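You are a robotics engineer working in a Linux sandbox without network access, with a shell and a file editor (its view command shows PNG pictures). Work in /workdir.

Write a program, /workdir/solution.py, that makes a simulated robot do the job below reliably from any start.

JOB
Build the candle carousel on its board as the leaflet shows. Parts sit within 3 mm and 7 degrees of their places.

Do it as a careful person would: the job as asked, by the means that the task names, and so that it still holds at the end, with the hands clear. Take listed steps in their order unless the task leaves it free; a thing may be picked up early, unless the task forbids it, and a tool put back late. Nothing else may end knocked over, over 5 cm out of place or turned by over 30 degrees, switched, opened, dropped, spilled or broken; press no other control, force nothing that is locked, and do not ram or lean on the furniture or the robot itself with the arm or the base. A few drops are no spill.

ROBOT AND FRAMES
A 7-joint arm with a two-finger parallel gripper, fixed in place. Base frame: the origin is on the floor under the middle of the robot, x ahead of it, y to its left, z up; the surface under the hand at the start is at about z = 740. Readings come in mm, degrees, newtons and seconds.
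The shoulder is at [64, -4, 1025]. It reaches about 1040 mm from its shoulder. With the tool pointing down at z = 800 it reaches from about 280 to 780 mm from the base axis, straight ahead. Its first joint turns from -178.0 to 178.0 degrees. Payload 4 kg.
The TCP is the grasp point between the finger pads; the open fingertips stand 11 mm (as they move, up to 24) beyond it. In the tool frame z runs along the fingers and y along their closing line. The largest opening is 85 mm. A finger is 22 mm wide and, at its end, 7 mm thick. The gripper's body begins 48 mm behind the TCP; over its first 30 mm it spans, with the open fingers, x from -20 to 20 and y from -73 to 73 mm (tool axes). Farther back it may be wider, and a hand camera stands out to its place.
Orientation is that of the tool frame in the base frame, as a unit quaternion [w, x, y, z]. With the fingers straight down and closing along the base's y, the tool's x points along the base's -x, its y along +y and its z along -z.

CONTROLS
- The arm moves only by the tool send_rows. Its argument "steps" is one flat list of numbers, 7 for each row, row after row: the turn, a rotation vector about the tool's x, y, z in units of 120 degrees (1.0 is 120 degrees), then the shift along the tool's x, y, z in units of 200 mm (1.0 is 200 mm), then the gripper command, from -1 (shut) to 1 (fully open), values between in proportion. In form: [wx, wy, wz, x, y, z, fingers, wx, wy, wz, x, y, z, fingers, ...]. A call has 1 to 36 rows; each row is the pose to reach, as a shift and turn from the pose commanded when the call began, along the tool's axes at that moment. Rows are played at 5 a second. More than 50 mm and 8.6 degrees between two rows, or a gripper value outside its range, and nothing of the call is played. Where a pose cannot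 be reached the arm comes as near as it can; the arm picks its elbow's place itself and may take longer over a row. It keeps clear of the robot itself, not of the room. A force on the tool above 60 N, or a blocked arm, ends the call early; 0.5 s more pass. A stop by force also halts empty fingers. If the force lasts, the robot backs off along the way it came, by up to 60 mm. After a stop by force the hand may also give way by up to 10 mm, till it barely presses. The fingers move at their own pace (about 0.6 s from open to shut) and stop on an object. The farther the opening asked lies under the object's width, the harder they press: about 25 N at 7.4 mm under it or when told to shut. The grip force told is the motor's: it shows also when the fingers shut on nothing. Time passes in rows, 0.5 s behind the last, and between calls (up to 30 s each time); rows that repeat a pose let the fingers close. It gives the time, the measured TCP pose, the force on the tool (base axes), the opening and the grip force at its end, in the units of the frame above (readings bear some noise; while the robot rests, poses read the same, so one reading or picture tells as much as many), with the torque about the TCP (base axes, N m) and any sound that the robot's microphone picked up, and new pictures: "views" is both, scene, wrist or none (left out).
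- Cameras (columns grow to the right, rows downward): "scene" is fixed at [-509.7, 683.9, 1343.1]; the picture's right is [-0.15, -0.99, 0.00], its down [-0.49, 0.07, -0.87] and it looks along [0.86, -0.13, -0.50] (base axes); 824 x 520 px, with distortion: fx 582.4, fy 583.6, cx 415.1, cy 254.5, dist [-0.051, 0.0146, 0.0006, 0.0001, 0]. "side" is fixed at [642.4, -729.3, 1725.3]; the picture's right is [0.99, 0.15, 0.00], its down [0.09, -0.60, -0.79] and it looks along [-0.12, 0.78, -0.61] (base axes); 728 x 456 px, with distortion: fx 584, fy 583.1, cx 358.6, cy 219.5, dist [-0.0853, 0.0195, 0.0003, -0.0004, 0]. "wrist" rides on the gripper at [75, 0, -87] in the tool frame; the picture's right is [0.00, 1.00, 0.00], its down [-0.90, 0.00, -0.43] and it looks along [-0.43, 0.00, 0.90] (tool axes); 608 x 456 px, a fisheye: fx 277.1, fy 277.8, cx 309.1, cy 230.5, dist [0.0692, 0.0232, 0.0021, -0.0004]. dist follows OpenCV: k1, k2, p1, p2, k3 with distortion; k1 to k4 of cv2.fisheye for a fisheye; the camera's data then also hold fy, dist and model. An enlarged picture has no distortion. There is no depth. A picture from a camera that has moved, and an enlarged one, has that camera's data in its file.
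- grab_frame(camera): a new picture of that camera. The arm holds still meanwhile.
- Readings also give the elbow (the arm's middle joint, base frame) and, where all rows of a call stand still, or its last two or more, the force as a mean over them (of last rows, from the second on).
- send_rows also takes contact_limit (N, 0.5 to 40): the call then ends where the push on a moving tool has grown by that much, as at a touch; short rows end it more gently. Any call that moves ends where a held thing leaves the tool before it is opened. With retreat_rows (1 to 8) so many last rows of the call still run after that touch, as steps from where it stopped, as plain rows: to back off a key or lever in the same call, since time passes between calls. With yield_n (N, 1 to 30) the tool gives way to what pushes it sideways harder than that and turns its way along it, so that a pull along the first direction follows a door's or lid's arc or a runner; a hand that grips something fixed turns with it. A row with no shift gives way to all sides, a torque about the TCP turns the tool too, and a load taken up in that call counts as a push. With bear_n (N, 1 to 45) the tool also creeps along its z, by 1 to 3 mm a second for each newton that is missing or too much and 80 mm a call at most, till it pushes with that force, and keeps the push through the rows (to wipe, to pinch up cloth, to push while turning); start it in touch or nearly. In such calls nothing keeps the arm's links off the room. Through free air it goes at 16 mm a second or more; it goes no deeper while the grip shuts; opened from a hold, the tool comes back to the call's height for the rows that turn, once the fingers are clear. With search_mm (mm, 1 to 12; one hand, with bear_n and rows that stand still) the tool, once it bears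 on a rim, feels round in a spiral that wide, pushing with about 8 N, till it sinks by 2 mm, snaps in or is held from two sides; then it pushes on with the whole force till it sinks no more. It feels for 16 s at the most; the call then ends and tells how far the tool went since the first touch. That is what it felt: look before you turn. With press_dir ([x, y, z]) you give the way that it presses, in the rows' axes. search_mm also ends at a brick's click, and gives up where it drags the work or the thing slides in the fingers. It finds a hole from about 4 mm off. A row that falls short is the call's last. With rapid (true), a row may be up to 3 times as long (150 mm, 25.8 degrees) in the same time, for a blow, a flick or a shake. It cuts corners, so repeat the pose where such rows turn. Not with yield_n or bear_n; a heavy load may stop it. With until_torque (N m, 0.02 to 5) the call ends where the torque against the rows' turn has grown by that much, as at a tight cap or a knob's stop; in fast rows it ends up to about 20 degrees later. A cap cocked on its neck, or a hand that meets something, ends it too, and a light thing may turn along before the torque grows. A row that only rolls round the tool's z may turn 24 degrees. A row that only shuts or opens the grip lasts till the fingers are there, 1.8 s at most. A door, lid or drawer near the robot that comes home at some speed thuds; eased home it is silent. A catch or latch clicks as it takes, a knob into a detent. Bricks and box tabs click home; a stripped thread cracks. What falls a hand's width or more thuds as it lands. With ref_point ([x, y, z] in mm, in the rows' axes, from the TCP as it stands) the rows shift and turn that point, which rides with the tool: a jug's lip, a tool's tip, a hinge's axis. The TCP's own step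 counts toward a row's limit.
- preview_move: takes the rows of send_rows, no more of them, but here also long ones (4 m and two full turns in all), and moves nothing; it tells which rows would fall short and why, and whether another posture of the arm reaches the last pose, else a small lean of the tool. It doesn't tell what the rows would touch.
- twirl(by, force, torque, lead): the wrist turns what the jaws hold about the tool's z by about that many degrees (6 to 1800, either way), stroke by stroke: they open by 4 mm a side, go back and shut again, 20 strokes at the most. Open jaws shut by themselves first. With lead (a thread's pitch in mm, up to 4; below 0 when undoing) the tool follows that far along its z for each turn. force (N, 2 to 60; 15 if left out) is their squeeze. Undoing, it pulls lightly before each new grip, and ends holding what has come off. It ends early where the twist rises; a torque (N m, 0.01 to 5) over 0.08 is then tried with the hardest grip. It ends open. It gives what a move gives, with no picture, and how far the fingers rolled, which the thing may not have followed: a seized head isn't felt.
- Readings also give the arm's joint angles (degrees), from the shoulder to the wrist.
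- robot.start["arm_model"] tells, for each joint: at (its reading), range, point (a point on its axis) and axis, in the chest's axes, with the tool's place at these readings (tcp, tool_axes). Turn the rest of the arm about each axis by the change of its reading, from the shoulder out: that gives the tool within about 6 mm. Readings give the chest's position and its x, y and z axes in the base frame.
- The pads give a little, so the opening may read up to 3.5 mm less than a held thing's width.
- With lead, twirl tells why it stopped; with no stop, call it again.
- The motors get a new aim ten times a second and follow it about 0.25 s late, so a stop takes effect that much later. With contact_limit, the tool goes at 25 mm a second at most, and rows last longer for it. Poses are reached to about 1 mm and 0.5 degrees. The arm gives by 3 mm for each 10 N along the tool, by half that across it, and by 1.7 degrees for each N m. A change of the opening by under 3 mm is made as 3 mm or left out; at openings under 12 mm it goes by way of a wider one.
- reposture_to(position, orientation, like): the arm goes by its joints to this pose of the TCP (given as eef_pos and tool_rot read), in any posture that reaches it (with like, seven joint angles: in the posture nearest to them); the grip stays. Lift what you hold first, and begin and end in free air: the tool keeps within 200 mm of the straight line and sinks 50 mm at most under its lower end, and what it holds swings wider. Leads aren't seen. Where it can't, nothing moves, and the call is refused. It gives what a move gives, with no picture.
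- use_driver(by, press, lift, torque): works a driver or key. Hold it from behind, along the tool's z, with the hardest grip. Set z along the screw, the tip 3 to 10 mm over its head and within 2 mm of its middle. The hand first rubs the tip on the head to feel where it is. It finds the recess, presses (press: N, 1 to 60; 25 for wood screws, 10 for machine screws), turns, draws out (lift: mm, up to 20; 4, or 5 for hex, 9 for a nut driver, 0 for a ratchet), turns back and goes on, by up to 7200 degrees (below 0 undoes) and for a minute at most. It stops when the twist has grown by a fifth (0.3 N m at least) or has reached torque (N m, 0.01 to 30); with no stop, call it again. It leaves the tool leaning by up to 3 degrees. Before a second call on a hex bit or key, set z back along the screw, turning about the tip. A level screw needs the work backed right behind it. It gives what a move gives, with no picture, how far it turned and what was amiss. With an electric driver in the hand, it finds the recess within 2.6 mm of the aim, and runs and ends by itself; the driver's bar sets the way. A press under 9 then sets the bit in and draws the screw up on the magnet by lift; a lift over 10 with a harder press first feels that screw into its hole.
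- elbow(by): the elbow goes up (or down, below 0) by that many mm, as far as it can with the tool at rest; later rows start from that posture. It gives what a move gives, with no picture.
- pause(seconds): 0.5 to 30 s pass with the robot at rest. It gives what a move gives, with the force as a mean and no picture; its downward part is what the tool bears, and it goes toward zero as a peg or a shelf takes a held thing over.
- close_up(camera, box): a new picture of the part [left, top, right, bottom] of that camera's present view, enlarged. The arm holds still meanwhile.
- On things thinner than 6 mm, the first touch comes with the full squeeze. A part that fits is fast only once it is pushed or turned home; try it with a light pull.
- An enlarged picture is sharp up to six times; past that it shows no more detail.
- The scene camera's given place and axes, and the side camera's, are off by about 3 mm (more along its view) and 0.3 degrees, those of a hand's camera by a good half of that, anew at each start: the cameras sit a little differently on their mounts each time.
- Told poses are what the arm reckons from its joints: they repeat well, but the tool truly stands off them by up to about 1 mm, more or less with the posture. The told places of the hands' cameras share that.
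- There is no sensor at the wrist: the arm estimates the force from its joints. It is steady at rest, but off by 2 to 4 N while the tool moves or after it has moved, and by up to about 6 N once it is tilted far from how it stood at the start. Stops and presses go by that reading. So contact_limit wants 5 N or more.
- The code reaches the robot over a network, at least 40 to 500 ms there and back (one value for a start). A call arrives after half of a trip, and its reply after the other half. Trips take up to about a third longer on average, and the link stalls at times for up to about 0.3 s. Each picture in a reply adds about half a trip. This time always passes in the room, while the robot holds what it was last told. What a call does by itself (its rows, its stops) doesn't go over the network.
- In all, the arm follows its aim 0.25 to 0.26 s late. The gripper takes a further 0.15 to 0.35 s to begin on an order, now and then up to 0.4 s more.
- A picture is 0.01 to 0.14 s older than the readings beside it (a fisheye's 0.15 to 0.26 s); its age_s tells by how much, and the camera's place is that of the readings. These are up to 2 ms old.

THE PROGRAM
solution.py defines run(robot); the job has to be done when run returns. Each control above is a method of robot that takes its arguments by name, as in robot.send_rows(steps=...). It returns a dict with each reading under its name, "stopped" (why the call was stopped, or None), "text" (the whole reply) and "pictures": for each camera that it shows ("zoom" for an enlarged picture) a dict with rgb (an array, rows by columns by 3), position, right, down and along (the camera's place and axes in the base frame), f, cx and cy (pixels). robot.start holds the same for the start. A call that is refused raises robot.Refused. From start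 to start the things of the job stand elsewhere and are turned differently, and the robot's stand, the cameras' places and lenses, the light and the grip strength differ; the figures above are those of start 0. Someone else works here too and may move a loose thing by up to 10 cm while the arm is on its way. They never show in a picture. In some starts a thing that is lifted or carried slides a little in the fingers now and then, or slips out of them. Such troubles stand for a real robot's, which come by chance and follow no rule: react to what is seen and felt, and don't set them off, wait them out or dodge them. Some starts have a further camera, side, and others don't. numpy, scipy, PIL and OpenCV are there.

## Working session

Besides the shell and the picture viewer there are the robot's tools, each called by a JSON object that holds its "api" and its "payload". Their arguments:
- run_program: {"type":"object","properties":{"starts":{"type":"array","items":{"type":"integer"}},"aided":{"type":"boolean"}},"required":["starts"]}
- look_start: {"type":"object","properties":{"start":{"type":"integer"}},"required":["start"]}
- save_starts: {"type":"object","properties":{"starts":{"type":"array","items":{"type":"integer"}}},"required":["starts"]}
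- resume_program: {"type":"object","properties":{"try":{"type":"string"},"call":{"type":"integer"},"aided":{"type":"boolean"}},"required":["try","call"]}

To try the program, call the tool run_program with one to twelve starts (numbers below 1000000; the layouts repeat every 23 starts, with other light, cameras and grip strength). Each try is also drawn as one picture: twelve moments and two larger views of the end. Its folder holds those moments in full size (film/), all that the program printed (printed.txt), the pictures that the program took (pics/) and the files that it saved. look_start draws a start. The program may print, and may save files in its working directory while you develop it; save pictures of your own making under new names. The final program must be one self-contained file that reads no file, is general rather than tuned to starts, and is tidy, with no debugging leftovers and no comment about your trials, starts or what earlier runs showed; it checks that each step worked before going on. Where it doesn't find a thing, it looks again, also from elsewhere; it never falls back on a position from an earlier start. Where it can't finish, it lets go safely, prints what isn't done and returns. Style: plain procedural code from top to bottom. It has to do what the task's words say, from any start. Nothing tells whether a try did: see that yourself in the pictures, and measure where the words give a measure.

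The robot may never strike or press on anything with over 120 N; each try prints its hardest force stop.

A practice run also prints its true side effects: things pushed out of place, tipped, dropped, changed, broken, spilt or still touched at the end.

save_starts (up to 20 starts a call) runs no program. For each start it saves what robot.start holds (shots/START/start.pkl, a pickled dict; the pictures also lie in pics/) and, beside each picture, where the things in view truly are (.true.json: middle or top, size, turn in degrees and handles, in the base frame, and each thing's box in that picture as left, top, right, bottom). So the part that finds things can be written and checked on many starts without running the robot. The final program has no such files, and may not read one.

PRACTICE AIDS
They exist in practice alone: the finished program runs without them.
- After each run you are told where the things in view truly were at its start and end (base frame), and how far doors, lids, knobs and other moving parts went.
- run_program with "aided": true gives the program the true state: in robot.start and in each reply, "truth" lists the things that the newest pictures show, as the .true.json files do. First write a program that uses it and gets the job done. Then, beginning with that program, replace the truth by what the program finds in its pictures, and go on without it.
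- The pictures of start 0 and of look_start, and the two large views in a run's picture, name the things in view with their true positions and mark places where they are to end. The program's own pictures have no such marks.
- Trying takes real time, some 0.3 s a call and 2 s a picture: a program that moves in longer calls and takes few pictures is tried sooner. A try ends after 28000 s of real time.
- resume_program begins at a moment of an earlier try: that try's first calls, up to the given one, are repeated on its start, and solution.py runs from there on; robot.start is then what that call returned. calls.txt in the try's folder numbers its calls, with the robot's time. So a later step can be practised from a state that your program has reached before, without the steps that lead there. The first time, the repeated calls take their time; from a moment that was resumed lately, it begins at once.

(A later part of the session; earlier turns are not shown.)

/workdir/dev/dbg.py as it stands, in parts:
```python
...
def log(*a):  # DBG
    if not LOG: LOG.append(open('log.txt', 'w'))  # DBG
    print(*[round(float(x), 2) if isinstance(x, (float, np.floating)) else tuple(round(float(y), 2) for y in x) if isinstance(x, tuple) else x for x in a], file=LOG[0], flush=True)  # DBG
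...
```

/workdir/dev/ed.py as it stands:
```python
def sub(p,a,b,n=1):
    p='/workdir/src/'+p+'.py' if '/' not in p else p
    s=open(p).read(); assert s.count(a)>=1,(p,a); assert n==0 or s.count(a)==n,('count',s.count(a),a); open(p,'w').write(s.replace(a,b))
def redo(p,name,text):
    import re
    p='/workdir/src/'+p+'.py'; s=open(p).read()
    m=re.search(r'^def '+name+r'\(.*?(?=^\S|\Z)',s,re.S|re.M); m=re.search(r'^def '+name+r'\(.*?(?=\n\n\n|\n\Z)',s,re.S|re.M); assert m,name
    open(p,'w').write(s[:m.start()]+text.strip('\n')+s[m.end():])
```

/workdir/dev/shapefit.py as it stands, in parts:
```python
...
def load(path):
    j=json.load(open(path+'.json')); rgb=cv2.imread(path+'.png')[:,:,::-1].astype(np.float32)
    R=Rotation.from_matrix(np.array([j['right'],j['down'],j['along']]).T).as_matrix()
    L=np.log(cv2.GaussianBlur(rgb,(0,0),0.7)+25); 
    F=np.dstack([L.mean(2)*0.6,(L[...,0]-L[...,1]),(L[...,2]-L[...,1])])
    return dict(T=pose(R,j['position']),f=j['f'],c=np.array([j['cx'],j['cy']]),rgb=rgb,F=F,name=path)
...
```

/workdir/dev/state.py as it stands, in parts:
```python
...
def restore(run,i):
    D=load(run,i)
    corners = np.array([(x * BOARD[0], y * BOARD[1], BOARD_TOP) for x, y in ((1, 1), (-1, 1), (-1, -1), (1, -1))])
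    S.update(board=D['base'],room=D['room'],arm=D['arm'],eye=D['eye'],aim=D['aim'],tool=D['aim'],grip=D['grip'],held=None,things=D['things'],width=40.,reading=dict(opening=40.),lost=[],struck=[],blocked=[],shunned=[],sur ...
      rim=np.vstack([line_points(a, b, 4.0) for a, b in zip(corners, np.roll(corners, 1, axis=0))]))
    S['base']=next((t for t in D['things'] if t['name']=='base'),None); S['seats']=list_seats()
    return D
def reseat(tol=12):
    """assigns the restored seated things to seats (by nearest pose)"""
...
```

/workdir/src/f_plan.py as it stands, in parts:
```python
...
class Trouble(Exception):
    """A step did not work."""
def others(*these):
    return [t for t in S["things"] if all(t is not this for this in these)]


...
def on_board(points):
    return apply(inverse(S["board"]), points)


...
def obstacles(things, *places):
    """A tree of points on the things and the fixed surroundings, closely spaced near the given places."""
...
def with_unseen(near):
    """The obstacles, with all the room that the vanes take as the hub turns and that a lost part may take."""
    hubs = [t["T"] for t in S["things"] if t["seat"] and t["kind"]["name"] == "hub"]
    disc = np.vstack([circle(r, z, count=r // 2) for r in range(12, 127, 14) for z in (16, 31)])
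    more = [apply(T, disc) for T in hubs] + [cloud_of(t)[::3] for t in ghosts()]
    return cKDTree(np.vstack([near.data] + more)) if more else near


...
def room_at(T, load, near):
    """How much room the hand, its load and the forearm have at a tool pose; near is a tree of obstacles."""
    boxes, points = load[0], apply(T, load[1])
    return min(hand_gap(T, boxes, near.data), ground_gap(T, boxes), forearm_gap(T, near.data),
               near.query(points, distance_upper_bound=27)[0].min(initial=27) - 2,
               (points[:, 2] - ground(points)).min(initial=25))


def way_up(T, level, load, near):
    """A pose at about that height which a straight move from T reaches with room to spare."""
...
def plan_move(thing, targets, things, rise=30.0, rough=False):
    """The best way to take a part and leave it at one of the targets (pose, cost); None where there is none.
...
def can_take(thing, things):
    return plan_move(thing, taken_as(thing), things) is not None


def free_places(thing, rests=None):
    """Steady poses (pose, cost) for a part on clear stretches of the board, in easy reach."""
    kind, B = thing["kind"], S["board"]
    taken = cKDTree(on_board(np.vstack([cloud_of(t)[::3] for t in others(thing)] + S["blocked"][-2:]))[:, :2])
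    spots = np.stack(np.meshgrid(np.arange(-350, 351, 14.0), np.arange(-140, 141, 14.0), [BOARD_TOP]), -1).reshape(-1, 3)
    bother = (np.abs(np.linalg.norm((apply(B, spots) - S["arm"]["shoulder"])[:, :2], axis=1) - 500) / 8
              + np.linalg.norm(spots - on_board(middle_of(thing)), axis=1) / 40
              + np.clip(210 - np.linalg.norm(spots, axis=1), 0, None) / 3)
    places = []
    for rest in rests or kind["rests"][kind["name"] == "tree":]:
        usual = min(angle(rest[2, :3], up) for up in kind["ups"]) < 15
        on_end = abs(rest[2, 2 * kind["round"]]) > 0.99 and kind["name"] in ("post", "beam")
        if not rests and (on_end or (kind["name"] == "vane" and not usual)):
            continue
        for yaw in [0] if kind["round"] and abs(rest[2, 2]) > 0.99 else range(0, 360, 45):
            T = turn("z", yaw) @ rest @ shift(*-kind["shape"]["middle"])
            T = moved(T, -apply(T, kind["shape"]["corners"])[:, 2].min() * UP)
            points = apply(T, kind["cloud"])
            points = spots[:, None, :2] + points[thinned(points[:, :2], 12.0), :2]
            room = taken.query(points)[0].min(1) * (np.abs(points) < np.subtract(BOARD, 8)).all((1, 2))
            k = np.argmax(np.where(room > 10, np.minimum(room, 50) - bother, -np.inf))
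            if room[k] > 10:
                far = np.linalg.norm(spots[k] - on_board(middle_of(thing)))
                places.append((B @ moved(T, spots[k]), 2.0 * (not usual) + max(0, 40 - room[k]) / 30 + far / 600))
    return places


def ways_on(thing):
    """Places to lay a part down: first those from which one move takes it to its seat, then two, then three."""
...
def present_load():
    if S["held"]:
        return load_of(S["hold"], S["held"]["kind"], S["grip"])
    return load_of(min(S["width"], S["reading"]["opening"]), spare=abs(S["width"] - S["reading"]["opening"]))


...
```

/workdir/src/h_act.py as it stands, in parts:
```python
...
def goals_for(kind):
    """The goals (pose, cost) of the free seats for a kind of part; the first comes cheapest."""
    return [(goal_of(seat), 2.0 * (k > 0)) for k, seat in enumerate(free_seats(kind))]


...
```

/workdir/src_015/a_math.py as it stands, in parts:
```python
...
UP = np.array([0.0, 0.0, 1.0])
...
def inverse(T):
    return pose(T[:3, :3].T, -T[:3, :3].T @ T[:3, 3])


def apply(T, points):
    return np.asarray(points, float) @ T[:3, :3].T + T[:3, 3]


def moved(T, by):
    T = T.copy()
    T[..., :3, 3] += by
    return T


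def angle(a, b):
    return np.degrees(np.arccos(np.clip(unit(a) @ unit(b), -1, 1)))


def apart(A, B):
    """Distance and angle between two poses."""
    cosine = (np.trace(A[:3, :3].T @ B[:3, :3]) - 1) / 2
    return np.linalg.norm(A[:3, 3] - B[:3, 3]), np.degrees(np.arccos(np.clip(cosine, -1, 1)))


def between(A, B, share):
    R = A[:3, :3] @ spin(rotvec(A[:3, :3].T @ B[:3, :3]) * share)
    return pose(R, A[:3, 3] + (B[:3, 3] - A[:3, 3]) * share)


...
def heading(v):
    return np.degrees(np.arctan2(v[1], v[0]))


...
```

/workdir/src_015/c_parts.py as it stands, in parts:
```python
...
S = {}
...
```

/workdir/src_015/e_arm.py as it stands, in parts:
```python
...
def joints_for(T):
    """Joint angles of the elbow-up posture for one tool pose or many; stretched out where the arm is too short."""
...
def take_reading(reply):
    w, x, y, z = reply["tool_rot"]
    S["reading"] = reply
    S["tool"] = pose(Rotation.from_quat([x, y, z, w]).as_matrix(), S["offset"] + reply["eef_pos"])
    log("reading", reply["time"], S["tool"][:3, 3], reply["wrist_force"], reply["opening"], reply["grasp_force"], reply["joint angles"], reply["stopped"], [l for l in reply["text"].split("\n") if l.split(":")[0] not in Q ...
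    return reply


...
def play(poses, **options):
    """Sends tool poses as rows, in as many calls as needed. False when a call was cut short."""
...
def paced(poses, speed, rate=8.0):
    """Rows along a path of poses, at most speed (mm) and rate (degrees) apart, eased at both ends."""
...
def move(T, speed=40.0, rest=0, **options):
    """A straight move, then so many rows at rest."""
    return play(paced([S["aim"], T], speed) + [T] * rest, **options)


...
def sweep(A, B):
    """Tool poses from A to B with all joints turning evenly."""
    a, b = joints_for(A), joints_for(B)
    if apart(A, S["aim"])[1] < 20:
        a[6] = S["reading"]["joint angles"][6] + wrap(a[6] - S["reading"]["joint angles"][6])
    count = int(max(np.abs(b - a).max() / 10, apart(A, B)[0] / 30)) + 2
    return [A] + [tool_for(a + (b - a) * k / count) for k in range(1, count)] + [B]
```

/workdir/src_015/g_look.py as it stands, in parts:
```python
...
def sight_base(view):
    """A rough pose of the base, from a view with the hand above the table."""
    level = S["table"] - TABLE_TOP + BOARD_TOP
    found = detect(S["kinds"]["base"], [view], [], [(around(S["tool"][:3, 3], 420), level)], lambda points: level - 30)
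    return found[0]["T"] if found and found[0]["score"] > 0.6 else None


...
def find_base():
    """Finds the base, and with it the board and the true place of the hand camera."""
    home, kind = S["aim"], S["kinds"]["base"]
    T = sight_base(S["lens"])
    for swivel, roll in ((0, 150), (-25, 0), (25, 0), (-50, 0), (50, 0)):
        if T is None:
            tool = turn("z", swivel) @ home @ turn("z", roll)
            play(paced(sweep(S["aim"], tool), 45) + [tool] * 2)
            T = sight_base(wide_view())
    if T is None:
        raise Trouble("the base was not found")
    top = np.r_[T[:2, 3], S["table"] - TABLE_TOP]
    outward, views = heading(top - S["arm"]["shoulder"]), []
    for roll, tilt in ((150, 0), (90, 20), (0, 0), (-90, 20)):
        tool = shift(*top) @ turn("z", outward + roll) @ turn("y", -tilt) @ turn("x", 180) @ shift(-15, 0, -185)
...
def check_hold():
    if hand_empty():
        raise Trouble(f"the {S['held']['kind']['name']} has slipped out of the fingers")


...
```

```bash
cd /workdir && python - <<'EOF'
import re,glob
seen={}
for f in sorted(glob.glob('runs/01[2345]_start*/log.txt')):
    l=open(f).readline(); g=re.findall(r'\[([-0-9., ]+)\]',l); s=int(f.split('start')[1].split('/')[0])
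    seen[s]=(g[0].split(),[round(float(x)) for x in g[2].split(',')])
print(' | '.join(f"{s}: {q}" for s,(p,q) in sorted(seen.items()) if abs(q[2])>15 or q[1]<5)); print(len(seen), 'z range', min(float(p[2]) for p,q in seen.values()), max(float(p[2]) for p,q in seen.values()))
def trace(f,lim):
    L=[l for l in open(f) if l.startswith(('reading','travel'))]
    for i,l in enumerate(L):
        if l.startswith('reading') and abs(float(re.findall(r'\[([-0-9., ]+)\]',l)[2].split(',')[2]))>lim:
            for m in L[max(0,i-3):i+3]:
                g=re.findall(r'\[([-0-9., ]+)\]',m); print('  ',m[:14] if m[0]=='r' else 'travel', [round(float(x)) for x in g[0 if m[0]=='r' else 1].split()], [round(float(x)) for x in g[2].replace(',',' ').split()])
            return
for r,lim in (('015_start51',85),('013_start17',85),('014_start42',85)): print(r); trace(f'runs/{r}/log.txt',lim)
EOF
python - <<'EOF'
import pickle
s=pickle.load(open('/workdir/shots/0/start.pkl','rb')); print(s['arm_model']['range'])
EOF
```

```text
2: [16, 17, 50, 92, -13, 78, -144] | 12: [15, 27, -24, 72, 11, 82, 141] | 14: [-25, 25, 17, 85, -7, 72, -137] | 16: [16, 28, 37, 80, -17, 78, -158] | 17: [-48, 30, -90, 91, 30, 89, 138] | 25: [-23, 23, -60, 88, 20, 80, 142] | 26: [-12, 24, -41, 85, 16, 77, 149] | 28: [2, 28, 36, 80, -16, 77, -146] | 37: [6, 26, 43, 81, -18, 79, -143] | 39: [-16, 20, -52, 86, 16, 81, 143] | 42: [-43, 39, -92, 85, 39, 95, 135] | 49: [-3, 18, 34, 79, -10, 86, -144] | 51: [10, 30, -33, 76, 16, 80, 138] | 53: [127, -40, 85, 91, 40, 93, 138] | 58: [-46, 30, -88, 88, 30, 90, 138]
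41 z range 994.7 1098.0
015_start51
   travel [319, -32, 1109] [-27, -28, 0, 122, -19, 61, -70]
   reading 948.2  [318, -33, 1109] [15, -32, 16, 123, 5, 58, -102]
   travel [355, -168, 1092] [-62, 12, 0, 99, -35, 91, -33]
   reading 952.1  [355, -168, 1092] [61, -33, 93, 100, -8, 77, -66]
   reading 954.8  [355, -168, 1092] [87, -13, 146, 100, -29, 88, -38]
   reading 955.9  [355, -168, 1092] [87, -13, 146, 100, -29, 88, -38]
013_start17
   reading 0.0 [  [417, 54, 1082] [-48, 30, -90, 91, 30, 89, 138]
   reading 5.3 [3 [364, 442, 955] [25, 51, -66, 73, 45, 84, 119]
   reading 8.4 [4 [416, 392, 939] [9, 53, -61, 72, 25, 76, 83]
014_start42
   reading 0.0 [  [458, 41, 1081] [-43, 39, -92, 85, 39, 95, 135]
   reading 5.4 [4 [471, 403, 955] [18, 57, -70, 63, 52, 90, 120]
   reading 9.2 [5 [511, 345, 938] [2, 60, -67, 62, 33, 83, 80]
[[-175.0, 175.0], [-126.0, 126.0], [-175.0, 175.0], [2.0, 145.0], [-175.0, 175.0], [-117.0, 117.0], [-175.0, 175.0]]
```

```bash
cd /workdir && cat > /tmp/e6.py <<'EOF'
exec(open('/workdir/dev/ed.py').read())
s=open('/workdir/src/e_arm.py').read()
s+='''

def raise_elbow(**options):
    """The arm lets its elbow wander: this brings it back up. False where the shoulder has turned over."""
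    if np.abs(joints_for(S["tool"]) - S["reading"]["joint angles"])[[0, 2]].max() > 20:
        take_reading(S["robot"].elbow(by=200))
        play([S["aim"]] * 2, **options)
    return abs(S["reading"]["joint angles"][2]) < 60


def turn_shoulder_back(high):
    """Goes to a pose high over everything and changes to the elbow-up posture there."""
    log("TURN SHOULDER", S["tool"][:3, 3], high[:3, 3])  # DBG
    move(high, 25, rest=1)
    take_reading(S["robot"].reposture_to(position=S["reading"]["eef_pos"], orientation=S["reading"]["tool_rot"],
                                         like=[float(q) for q in joints_for(S["tool"])]))
    S["aim"] = S["tool"]
'''
open('/workdir/src/e_arm.py','w').write(s)
redo('f_plan','travel','''def way_to(B):
    """Rows that go up, across and down to a tool pose, no higher than is needed to pass everything."""
    A = S["aim"]
    near, load = obstacles(others(S["held"]), A[:3, 3], B[:3, 3]), present_load()
    wide = with_unseen(near)
    for level in np.arange(min(A[2, 3], B[2, 3]), S["board"][2, 3] + 480, 25):
        a, b = way_up(A, level, load, wide), way_up(B, level, load, wide)
        a, b = (way_up(T, level, load, near) if top is None else top for T, top in ((A, a), (B, b)))
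        if a is not None and b is not None and all(room_at(T, load, wide) > 16 for T in sweep(a, b)):
            log("travel", A[:3, 3], B[:3, 3], level, joints_for(B))  # DBG
            across = paced(sweep(a, b), 32.0 if S["held"] else 45.0)
            return paced([A, a], 25.0) + across + [b] + paced([b, B], 25.0) + [B] * 2
    raise Trouble("no clear way for the hand")


def high_over_all():
    """The highest pose, up to well over the finished carousel, that the hand reaches by a straight move."""
    near, load = obstacles(others(S["held"]), S["aim"][:3, 3]), present_load()
    tops = (way_up(S["aim"], level, load, near) for level in np.arange(S["board"][2, 3] + 440, S["aim"][2, 3], -25))
    return next((top for top in tops if top is not None), S["aim"])


def travel(B, **options):
    """Takes the hand to a tool pose, and leaves the arm in the elbow-up posture."""
    for _ in range(2):
        arrived = play(way_to(B), **options)
        if S["held"]:
            check_hold()
        if np.dot(apart(S["aim"], S["tool"]), (1, 2)) > 3.0 and arrived:
            S["aim"] = between(S["aim"], S["tool"], 0.7)
        if raise_elbow(**options):
            break
        arrived = turn_shoulder_back(high_over_all())
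    if not arrived:
        S["shunned"].append(B)
        raise Trouble("the hand was stopped on its way")
''')
sub('f_plan','''        arrived = turn_shoulder_back(high_over_all())
''','''        turn_shoulder_back(high_over_all())
        arrived = False
''')
sub('g_look','''    home, kind = S["aim"], S["kinds"]["base"]
    T = sight_base(S["lens"])
''','''    home, kind = S["aim"], S["kinds"]["base"]
    if not raise_elbow():
        turn_shoulder_back(moved(home, max(0, S["table"] + 380 - home[2, 3]) * UP))
    T = sight_base(S["lens"])
''')
EOF
python /tmp/e6.py; for s in 59 61; do echo "== $s"; dev/lg2 015_start$s | awk '/^=== seat vane/{p=1} p' | grep -vE "^(built|seated| scanned| stands|held|in seat)" | sed 's/ tcp in part.*//; s/ cpu.*//; s/ moved.*#/ #/' | cut -c1-110 | head -48; done
```

```text
== 59
=== seat vane go 1 t 1248.2
inspect vane [-125.13 83.32 -0.47] tilt 2.75 score 0.95 0.97 #283
plan vane 1.08 (0.59, 0.21, 0.28) spare 10.0 tilts 16.87 15.61
DROP vane [65. -1. 254.] tilt 0.32 t 1301.3
TROUBLE the vane has slipped out of the fingers
=== seat vane go 2 t 1351.3
inspect vane [137.83 -27.56 0.68] tilt 149.23 score 0.92 0.92 #308
drag vane [139.96 -18.61 21.61] [24.24 -14.02 0. ] tilt 0.0
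=== seat vane go 3 t 1414.1
inspect vane [147.61 -32.03 -7.19] tilt 151.67 score 0.88 0.89 #309
drag vane [166.79 -24.74 22.61] [27.04 -7.27 0. ] tilt 0.0
=== seat vane go 4 t 1452.0
inspect vane [170.42 -34.79 -7.37] tilt 152.36 score 0.89 0.87 #310
drag vane [189.55 -27.29 22.33] [13.98 -24.26 0. ] tilt 0.0
=== seat vane go 5 t 1484.5
inspect vane [-170.93 83.39 -0.82] tilt 2.31 score 0.97 0.98 #311
plan vane 0.78 (0.48, 0.06, 0.23) spare 10.0 tilts 2.31 0.76
DROP vane [-15. 72. 232.] tilt 1.23 t 1516.3
TROUBLE the vane has slipped out of the fingers
not in its place vane [178.81 -49.35 -7.37] 0 #314
=== seat vane go 6 t 1558.7
inspect vane [-30.98 121.39 -6.7 ] tilt 80.5 score 0.97 0.97 #336
plan vane 7.63 (1.3, 0.5, 5.82) spare 10.0 tilts 23.07 49.51
laid vane 0.49
=== seat vane go 7 t 1614.7
inspect vane [170.14 -31.34 -7.16] tilt 151.82 score 0.92 0.93 #340
drag vane [189.21 -23.7 22.56] [13.98 -24.26 0. ] tilt 0.0
=== seat vane go 8 t 1656.6
inspect vane [176.32 -43.04 -5.83] tilt 88.15 score 0.91 0.91 #341
drag vane [176.94 -34.24 27.5 ] [-0.02 -28. 0. ] tilt 0.0
=== seat vane go 9 t 1685.8
inspect vane [174.81 -52.79 -1.98] tilt 165.17 score 0.01 0.04 #343
TROUBLE the vane is not where it was seen
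=== seat vane go 10 t 1693.7
inspect vane [171.26 -28.09 -7.34] tilt 151.28 score 0.86 0.86 #344
drag vane [190.29 -20.45 22.54] [13.98 -24.26 0. ] tilt 0.0
=== seat vane go 11 t 1723.0
inspect vane [173.05 -31.93 -15.97] tilt 87.18 score 0.13 0.22 #346
TROUBLE the vane is not where it was seen
=== seat vane go 12 t 1731.8
inspect vane [170.58 -26.84 -7.77] tilt 151.35 score 0.88 0.87 #347
drag vane [189.63 -19.23 22.05] [13.98 -24.26 0. ] tilt 0.0
=== seat vane go 13 t 1761.3
inspect vane [182.62 -43.51 -6.61] tilt 167.48 score 0.9 0.94 #348
drag vane [188.99 -49.15 16.77] [-0.02 -28. 0. ] tilt 0.0
=== seat vane go 14 t 1791.5
inspect vane [185.89 -53.34 -1.43] tilt 90.18 score 0.32 0.37 #349
inspect vane [185.52 -53.4 -2.62] tilt 89.2 score 0.38 0.39 #351
== 61
=== seat vane go 1 t 1297.2
inspect vane [-124.59 83.55 -2.27] tilt 2.7 score 0.95 0.95 #193
plan vane 1.26 (0.59, 0.41, 0.26) spare 10.0 tilts 16.73 14.83
DROP vane [-107. 27. 254.] tilt 2.56 t 1333.3
TROUBLE the vane has slipped out of the fingers
=== seat vane go 2 t 1387.0
inspect vane [-129.27 23.79 -4.1 ] tilt 34.12 score 0.88 0.87 #218
plan vane 3.37 (0.61, 2.22, 0.53) spare 10.0 tilts 22.12 0.53
DROP vane [-110. -22. 219.] tilt 23.66 t 1437.1
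TROUBLE the vane has slipped out of the fingers
=== seat vane go 3 t 1485.5
inspect vane [-170.88 83.67 -1.61] tilt 2.52 score 0.96 0.97 #243
plan vane 0.84 (0.48, 0.14, 0.22) spare 10.0 tilts 2.52 0.67
DROP vane [-47. 82. 232.] tilt 1.65 t 1536.5
TROUBLE the vane has slipped out of the fingers
=== seat vane go 4 t 1584.5
inspect vane [-102.88 136.36 -8.69] tilt 153.79 score 0.89 0.86 #268
drag vane [-90.31 120.31 21.6 ] [-14.07 -24.21 0. ] tilt 0.0
=== seat vane go 5 t 1641.3
inspect vane [-112.25 124.54 -5.96] tilt 88.47 score 0.91 0.9 #269
drag vane [-103.69 126.7 27.37] [-19.85 -19.74 -0. ] tilt 0.0
=== seat vane go 6 t 1688.1
inspect vane [-111.62 118.45 -0.74] tilt 142.16 score 0.06 0.16 #271
TROUBLE the vane is not where it was seen
=== seat vane go 7 t 1703.1
inspect vane [-98.27 136.07 -9.23] tilt 153.33 score 0.89 0.88 #272
drag vane [-84.87 120.69 21.03] [-14.07 -24.21 0. ] tilt 0.0
=== seat vane go 8 t 1744.4
inspect vane [-107.79 125.1 -5.8 ] tilt 88.43 score 0.91 0.91 #273
drag vane [-99.36 127.7 27.54] [-19.85 -19.74 -0. ] tilt 0.0
=== seat vane go 9 t 1788.2
inspect vane [-108.29 117.35 1.58] tilt 149.76 score 0.05 0.17 #275
TROUBLE the vane is not where it was seen
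=== seat vane go 10 t 1797.5
inspect vane [-95.15 137.47 -8.8 ] tilt 153.46 score 0.88 0.91 #276
drag vane [-81.34 122.45 21.45] [-14.07 -24.21 0. ] tilt 0.0
=== seat vane go 11 t 1847.7
inspect vane [-104.63 126.17 -6.09] tilt 88.49 score 0.89 0.9 #277
drag vane [-96.25 128.97 27.23] [-19.85 -19.74 -0. ] tilt 0.0
=== seat vane go 12 t 1894.7
inspect vane [-109.67 118.31 3.64] tilt 153.04 score 0.09 0.16 #279
TROUBLE the vane is not where it was seen
=== seat vane go 13 t 1903.9
inspect vane [-93.59 137.51 -8.88] tilt 154.12 score 0.91 0.91 #280
drag vane [-78.38 123.86 21.21] [-14.07 -24.21 0. ] tilt 0.0
=== seat vane go 14 t 1955.0
inspect vane [-102.65 125.25 -5.92] tilt 88.64 score 0.92 0.9 #281
drag vane [-94.54 128.84 27.36] [-19.85 -19.74 -0. ] tilt 0.0
```

```bash
cd /workdir && cat dev/why.py; cat > dev/t_vane.py <<'EOF'
exec(open('/workdir/dev/state.py').read())
import time
def log(*a): pass
def setup(run,i):
    D=restore(run,i); allt=S['things']; thing=allt[-1]
    S['things']=[t for t in allt if t['seated'] or t['name'] in('base','racks')]; reseat(); S['things']=allt
    return thing
if sys.argv[0].endswith('t_vane.py'):
  for arg in sys.argv[1:]:
    run,i=arg.split(':'); thing=setup(run,i); k=thing['kind']; t0=time.time()
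    print(arg,'up',thing['T'][2,:3],'x dir on board',(inverse(S['board'])@thing['T'])[:3,0],'can_take',can_take(thing,others(thing)),'alone',can_take(thing,[S['base']]))
  for r in k['rests']:
    print('rest up',r[2,:3],'tilt',round(angle(r[:3,2],UP)),'usual',min(angle(r[2,:3],u) for u in k['ups'])<15, 'weight h',round(-apply(r,k['shape']['corners']-k['weight'])[:,2].min(),1))
EOF
python dev/t_vane.py 015_start59:340 015_start59:341 015_start59:348 015_start61:268 015_start61:269; python dev/show.py 015_start59 340 015_start61 268 269 f=0.55 c=4
```

```text
def why(thing,things=None):
    kind=thing['kind']; gs=grips_of(kind); starts=spread_out(kind,taken_as(thing))[0]
    cloud=obstacles(things or others(thing),middle_of(thing)).data
    T=np.concatenate([starts@g['G'] for g in gs]); W=np.repeat([g['width'] for g in gs],len(starts))
    tilt=np.degrees(np.arccos(np.clip(-T[:,2,2],-1,1))); m=tilt<PICK_TILT; T,W,tilt=T[m],W[m],tilt[m]
    e=np.min([ease(A) for A in (T,T@shift(0,0,-BACK),moved(T,30*UP))],0)
    g=np.zeros(len(T))
    for w in set(W): g[W==w]=ground_gap(T[W==w],swept_boxes(w,5,BACK))
    ok=np.flatnonzero((e>0)&(g>.8))
    h=np.array([hand_gap(T[k],swept_boxes(W[k],5,BACK),cloud) for k in ok[::len(ok)//300+1]])
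    c=cloud_of(thing)
    print(kind['name'],'at',on_board(middle_of(thing)),'r',round(np.linalg.norm((middle_of(thing)-S['arm']['shoulder'])[:2])),'up',thing['T'][2,:3].round(2),'low',round((c[:,2]-ground(c)).min(),1),'n',len(T),'ease ok',(e>0).sum(),'max',e.max().round(),'ground ok',(g>.8).sum(),'both',len(ok),'hand max',h.max(initial=-99).round(1),(h>.8).sum(),'of',len(h))
    if len(ok) and (h>.8).sum()<len(h)*.1:
        from collections import Counter
        C=Counter(); srcs=[(t['kind']['name']+str(on_board(middle_of(t))[:2].round()),cloud_of(t)) for t in others(thing)]+[('room',S['room']),('rim',apply(S['base']['T'],S['rim']))]
        for k in ok[::len(ok)//100+1]:
            C[tuple(n for n,c in srcs if hand_gap(T[k],swept_boxes(W[k],5,BACK),c)<.8)]+=1
        print('      ',C.most_common(5))
015_start59:340 up [-0.09  0.46 -0.88] x dir on board [-0.98 -0.2  -0.09] can_take True alone True
015_start59:341 up [0.14 0.99 0.03] x dir on board [-0.96 -0.23  0.14] can_take True alone True
015_start59:348 up [-0.01  0.22 -0.98] x dir on board [-0.98 -0.21 -0.01] can_take True alone True
015_start61:268 up [-0.13  0.42 -0.9 ] x dir on board [-0.45  0.88 -0.13] can_take True alone True
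015_start61:269 up [0.13 0.99 0.03] x dir on board [-0.51  0.85  0.13] can_take True alone True
rest up [1. 0. 0.] tilt 90 usual False weight h 43.0
rest up [0.14 0.97 0.2 ] tilt 79 usual False weight h 11.7
rest up [ 0.13 -0.86 -0.5 ] tilt 120 usual False weight h 13.3
rest up [ 0.1  -0.97  0.2 ] tilt 79 usual True weight h 10.0
rest up [0.   0.52 0.85] tilt 31 usual False weight h 17.0
rest up [-0.    0.21 -0.98] tilt 168 usual True weight h 7.9
rest up [ 0.   -0.88  0.48] tilt 61 usual False weight h 10.6
rest up [-0.07  0.41 -0.91] tilt 155 usual True weight h 7.6
rest up [-0.13 -0.64  0.76] tilt 41 usual True weight h 10.9
```

View /workdir/v/s.png

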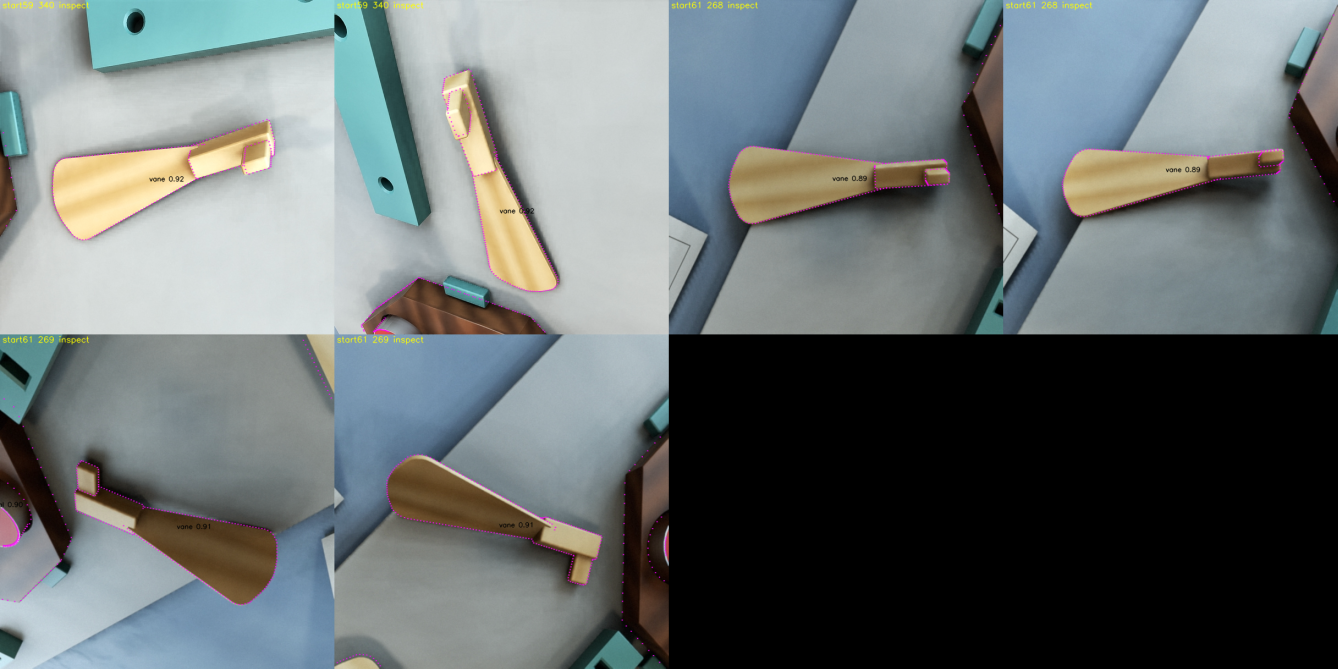

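```bash
cd /workdir && cat > /tmp/t1.py <<'EOF'
exec(open('/workdir/dev/t_vane.py').read())
for arg in sys.argv[1:]:
    run,i=arg.split(':'); thing=setup(run,i); k=thing['kind']; t0=time.time()
    print(arg,[ (s['kind']['name']) for s in S['seats'] if not s['thing']][:2],'places',len(free_places(thing)))
    for n,targets in enumerate(ways_on(thing)):
        p=plan_move(thing,targets,others(thing))
        print('  level',n,[(int(angle(T[:3,2],UP)),int(heading((inverse(S['board'])@T)[:3,0])),tuple(on_board(T[:3,3])[:2].round().astype(int).tolist()),round(c)) for T,c in targets][:9],len(targets),'plan',p and round(p['cost'],1),round(time.time()-t0))
EOF
python /tmp/t1.py 015_start59:340 015_start59:341 015_start61:268 015_start61:269
```

```text
015_start59:340 ['vane', 'vane'] places 32
  level 0 [(40, -2, (134, -96), 2), (40, 42, (147, -131), 3), (40, 87, (208, -132), 3), (40, 132, (229, -133), 3), (40, 177, (216, -128), 4), (40, -137, (217, -65), 2), (40, -92, (212, -36), 3), (40, -47, (149, -63), 2)] 8 plan None 4
  level 1 [(78, 4, (134, -103), 8), (78, 49, (166, -122), 11), (78, 94, (229, -132), 8), (78, 139, (220, -128), 8), (78, -175, (216, -121), 8), (78, -130, (212, -60), 7), (78, -85, (205, -36), 7), (78, -40, (144, -68), 10)] 8 plan None 5
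  level 2 [] 0 plan None 5
015_start59:341 ['vane', 'vane'] places 32
  level 0 [(40, -2, (134, -96), 2), (40, 42, (147, -131), 3), (40, 87, (208, -132), 2), (40, 132, (229, -133), 3), (40, 177, (216, -128), 4), (40, -137, (217, -65), 2), (40, -92, (212, -36), 3), (40, -47, (149, -63), 2)] 8 plan None 3
  level 1 [(78, 4, (134, -103), 8), (78, 49, (166, -122), 11), (78, 94, (229, -132), 8), (78, 139, (220, -128), 8), (78, -175, (216, -121), 8), (78, -130, (212, -60), 7), (78, -85, (205, -36), 7), (78, -40, (144, -68), 10)] 8 plan None 4
  level 2 [] 0 plan None 4
015_start61:268 ['vane', 'vane'] places 32
  level 0 [(40, -2, (-300, -110), 3), (40, 42, (-259, -131), 3), (40, 87, (-212, -146), 2), (40, 132, (-177, -133), 2), (40, 177, (-148, -86), 3), (40, -137, (-203, -65), 5), (40, -92, (-222, -50), 2), (40, -47, (-229, -63), 3)] 8 plan None 2
  level 1 [(78, 4, (-300, -117), 8), (78, 49, (-254, -136), 9), (78, 94, (-205, -146), 11), (78, 139, (-158, -114), 9), (78, -175, (-176, -93), 9), (78, -130, (-194, -60), 8), (78, -85, (-215, -50), 8), (78, -40, (-234, -68), 8)] 8 plan None 3
  level 2 [] 0 plan None 3
015_start61:269 ['vane', 'vane'] places 32
  level 0 [(40, -2, (-300, -110), 3), (40, 42, (-259, -131), 3), (40, 87, (-212, -146), 2), (40, 132, (-177, -133), 2), (40, 177, (-148, -86), 3), (40, -137, (-203, -65), 5), (40, -92, (-222, -50), 2), (40, -47, (-229, -63), 3)] 8 plan None 2
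  level 1 [(78, 4, (-300, -117), 8), (78, 49, (-254, -136), 8), (78, 94, (-205, -146), 11), (78, 139, (-158, -114), 9), (78, -175, (-176, -93), 9), (78, -130, (-194, -60), 8), (78, -85, (-215, -50), 8), (78, -40, (-234, -68), 8)] 8 plan None 3
  level 2 [] 0 plan None 3
```

```bash
cd /workdir && cat > /tmp/t2.py <<'EOF'
exec(open('/workdir/dev/t_vane.py').read())
thing=setup('015_start59',340); k=thing['kind']
def nm(T): 
    u=T[2,:3]; return 'stand' if u[0]>.9 else int(round(np.degrees(np.arctan2(u[1],u[2]))))
P={nm(r):free_places(thing,[r]) for r in k['rests']}
P['seat']=goals_for(k)
for a in P:
    if a=='seat': continue
    row=[]
    for b in P:
        if a==b: continue
        ok=[plan_move(dict(thing,T=T),P[b],others(thing),29.,True) for T,_ in P[a][::2]]
        n=sum(p is not None for p in ok)
        if n: row.append(f"{b}:{n}/{len(ok)}({min(p['cost'] for p in ok if p):.0f})")
    print(a,'->',row,flush=True)
EOF
python /tmp/t2.py; echo; for f in runs/01[2345]_start*/keep/002_survey.pkl; do echo $f; done | python -c "
import sys,pickle,numpy as np,collections
C=collections.Counter()
for f in sys.stdin.read().split():
    for t in pickle.load(open(f,'rb'))['things']:
        if t['name']=='vane': u=t['T'][2,:3]; C[int(round(np.degrees(np.arctan2(u[1],u[2]))/10)*10)]+=1
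print('survey rolls',sorted(C.items()))"; grep -h "^inspect vane" runs/013_start*/log.txt | sed 's/.*tilt //' | awk '{print int($1/10+.5)*10}' | sort -n | uniq -c | tr '\n' ';'
```

```text
stand -> ['78:3/4(7)', '-120:3/4(8)', '-78:4/4(5)', '31:3/4(8)', '168:4/4(6)', '-61:3/4(9)', '155:4/4(7)', '-40:3/4(8)', 'seat:4/4(5)']
78 -> ['stand:4/4(7)']
-120 -> ['stand:4/4(8)', '-78:4/4(3)', '168:3/4(7)', '-61:4/4(6)', '155:3/4(7)', '-40:3/4(7)']
-78 -> ['stand:4/4(8)', '-120:4/4(5)', '-61:4/4(5)', '-40:4/4(5)']
31 -> ['stand:3/4(8)', '78:4/4(6)', '-40:4/4(3)', 'seat:4/4(1)']
168 -> ['stand:4/4(9)', '155:4/4(2)']
-61 -> ['stand:3/4(8)', '-120:4/4(6)', '-78:4/4(3)', '31:4/4(8)', '-40:4/4(6)', 'seat:4/4(5)']
155 -> ['stand:4/4(10)', '168:4/4(2)']
-40 -> ['stand:4/4(10)', '-120:4/4(8)', '-78:4/4(4)', '31:4/4(5)', '-61:4/4(8)', 'seat:4/4(2)']

survey rolls [(-80, 22), (-40, 1), (-30, 7), (-20, 4), (0, 224), (150, 2), (160, 2), (180, 2)]
     62 0;      1 10;      5 30;      5 40;      7 80;
```

```bash
cd /workdir && cat > /tmp/e7.py <<'EOF'
exec(open('/workdir/dev/ed.py').read())
sub('f_plan','''        if not rests and (on_end or (kind["name"] == "vane" and not usual)):''','''        if not rests and (on_end or (kind["name"] == "vane" and not usual and rest[2, 0] < 0.99)):''')
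sub('f_plan','''    """Steady poses (pose, cost) for a part on clear stretches of the board, in easy reach."""''','''    """Steady poses (pose, cost) for a part on clear stretches of the board, in easy reach.
    A vane may stand on the end of its block: that is how one with its peg up is turned over."""''')
EOF
python /tmp/e7.py; cat > dev/tl <<'EOF'
#!/bin/bash
# tl RUN N: last N key lines
/workdir/dev/lg2 $1 | grep -vE "^(built|seated| scanned| stands|held|in seat|===)" | sed 's/ tcp in part.*//; s/ cpu.*//; s/ moved.*#/ #/; s/ spare.*tilts//; s/\([0-9]\)\.[0-9]*\([] ]\)/\1\2/3g' | cut -c1-100 | tail -$2
EOF
chmod +x dev/tl; sed -i "s#; s/\\\\(\[0-9\].*3g'#'#" dev/tl; for s in 49 56 64; do echo "== $s"; dev/tl 015_start$s 100 | awk '/^DROP vane/{n=0; delete L} {L[n++]=$0} END{for(i=0;i<n && i<13;i++)print L[i]}'; done; echo == 47; dev/tl 015_start47 18
```

```text
== 49
laid spindle 0.75
inspect tree [240.61 54.1 -0.01] tilt 79.12 score 0.85 0.87 #64
inspect tree [262.68 79.93 4.49] tilt 63.36 score 0.82 0.84 #65
plan tree 7.9 (0.76, 1.67, 5.48) 30.3 6.47
laid tree 1.12
inspect tree [239.47 55.33 0.32] tilt 77.87 score 0.91 0.92 #69
plan tree 4.0 (1.08, 1.87, 1.05) 35.28 45.05
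insert tree (0.0, 0.0) height -1.75 force [-1.5, 1.2, 1.3] side [-0.79 0.37]
straighten turntable -4.47 [0.09 0.14 0. ]
plan turntable 3.09 (0.56, 1.27, 1.27) 0.05 0.05
inspect tree [-351.77 -122.83 -5.65] tilt 96.48 score 0.88 0.89 #90
plan tree 4.2 (0.97, 1.13, 2.1) 36.48 60.08
insert tree (0.0, 0.0) height -1.18 force [0.2, -0.1, 4.9] side [-0.62 0.31]
== 56
DROP vane [-230. 71. 260.] tilt 0.73 t 1471.1
TROUBLE the vane has slipped out of the fingers #212
inspect vane [-231.75 74.2 -6.94] tilt 80.43 score 0.92 0.91 #240
drag vane [-225.42 73.09 25.91] [-7.18 27.06 -0. ] tilt 0.0
inspect vane [-231.56 81.8 -8.45] tilt 120.23 score 0.21 0.26 #242
TROUBLE the vane is not where it was seen
inspect vane [-232.32 73.96 -6.56] tilt 80.68 score 0.9 0.94 #243
drag vane [-225.97 72.87 26.29] [-7.18 27.06 -0. ] tilt 0.0
inspect vane [-230.27 82.33 -1.7 ] tilt 141.66 score 0.17 0.2 #245
TROUBLE the vane is not where it was seen
inspect vane [-232.58 73.5 -6.68] tilt 80.59 score 0.89 0.91 #246
drag vane [-226.23 72.45 26.16] [-7.18 27.06 -0. ] tilt 0.0
inspect vane [-230.64 82.27 -2.36] tilt 143.34 score 0.15 0.2 #248
== 64
DROP vane [-167. 85. 254.] tilt 1.29 t 1030.2
TROUBLE the vane has slipped out of the fingers #162
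inspect vane [-186.59 88.59 2.39] tilt 169.58 score 0.91 0.93 #186
drag vane [-182.54 68.38 29.15] [24.27 13.96 0.01] tilt 0.0
inspect vane [-180.55 97.97 -1.87] tilt 149.65 score 0.94 0.95 #187
drag vane [-175.96 78.8 30.4 ] [27.06 7.21 0.01] tilt 0.0
inspect vane [-174.41 100.08 -8.48] tilt 151.27 score 0.88 0.9 #188
drag vane [-168.83 80.31 21.27] [27.06 7.21 0.01] tilt 0.0
inspect vane [-216.75 83.57 -1.68] tilt 2.02 score 0.98 0.98 #189
plan vane 0.81 (0.48, 0.14, 0.19) 2.02 0.56
insert vane (0.0, 0.0) height -0.84 force [0.7, 2.4, 2.6] side [0.19 0.31]
inspect vane [-262.63 83.61 -1.83] tilt 2.18 score 0.98 0.98 #196
plan vane 1.16 (0.7, 0.17, 0.3) 2.18 0.46
== 47
inspect tealight [-10.2 -138.66 -9.12] tilt 0.19 score 0.91 0.93 #3
plan tealight 1.4 (0.71, 0.61, 0.08) 0.19 0.02
insert tealight (0.0, 0.0) height 0.02 force [0.5, -0.9, 4.0] side [0.58 0.06]
inspect tealight [-120.51 -175.08 -12.67] tilt 31.38 score 0.89 0.91 #9
plan tealight 2.54 (1.33, 0.39, 0.81) 15.24 30.0
TROUBLE the tealight sits badly in the fingers
DROP tealight [-126. 22. 78.] tilt 4.48 t 152.4
TROUBLE the tealight has slipped out of the fingers
inspect tealight [-288.73 -41.44 -9.13] tilt 0.28 score 0.9 0.92 #19
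plan tealight 0.81 (0.71, 0.0, 0.1) 0.28 0.02
insert tealight (0.0, 0.0) height 0.31 force [-0.9, -0.2, 4.4] side [0.2 -0.06]
inspect tealight [-303.91 -136.12 -9.27] tilt 0.33 score 0.9 0.92 #25
plan tealight 0.84 (0.71, 0.01, 0.11) 0.33 0.02
insert tealight (0.0, 0.0) height 1.54 force [-2.3, -1.5, 6.2] side [-1.15 0.18]
inspect tealight [-390.03 328.15 0.41] tilt 130.15 score 0.07 0.08 #32
TROUBLE the tealight is not where it was seen #33
inspect tealight [-453.58 343.55 -18.82] tilt 91.89 score 0.14 0.15 #38
TROUBLE the tealight is not where it was seen #39
```

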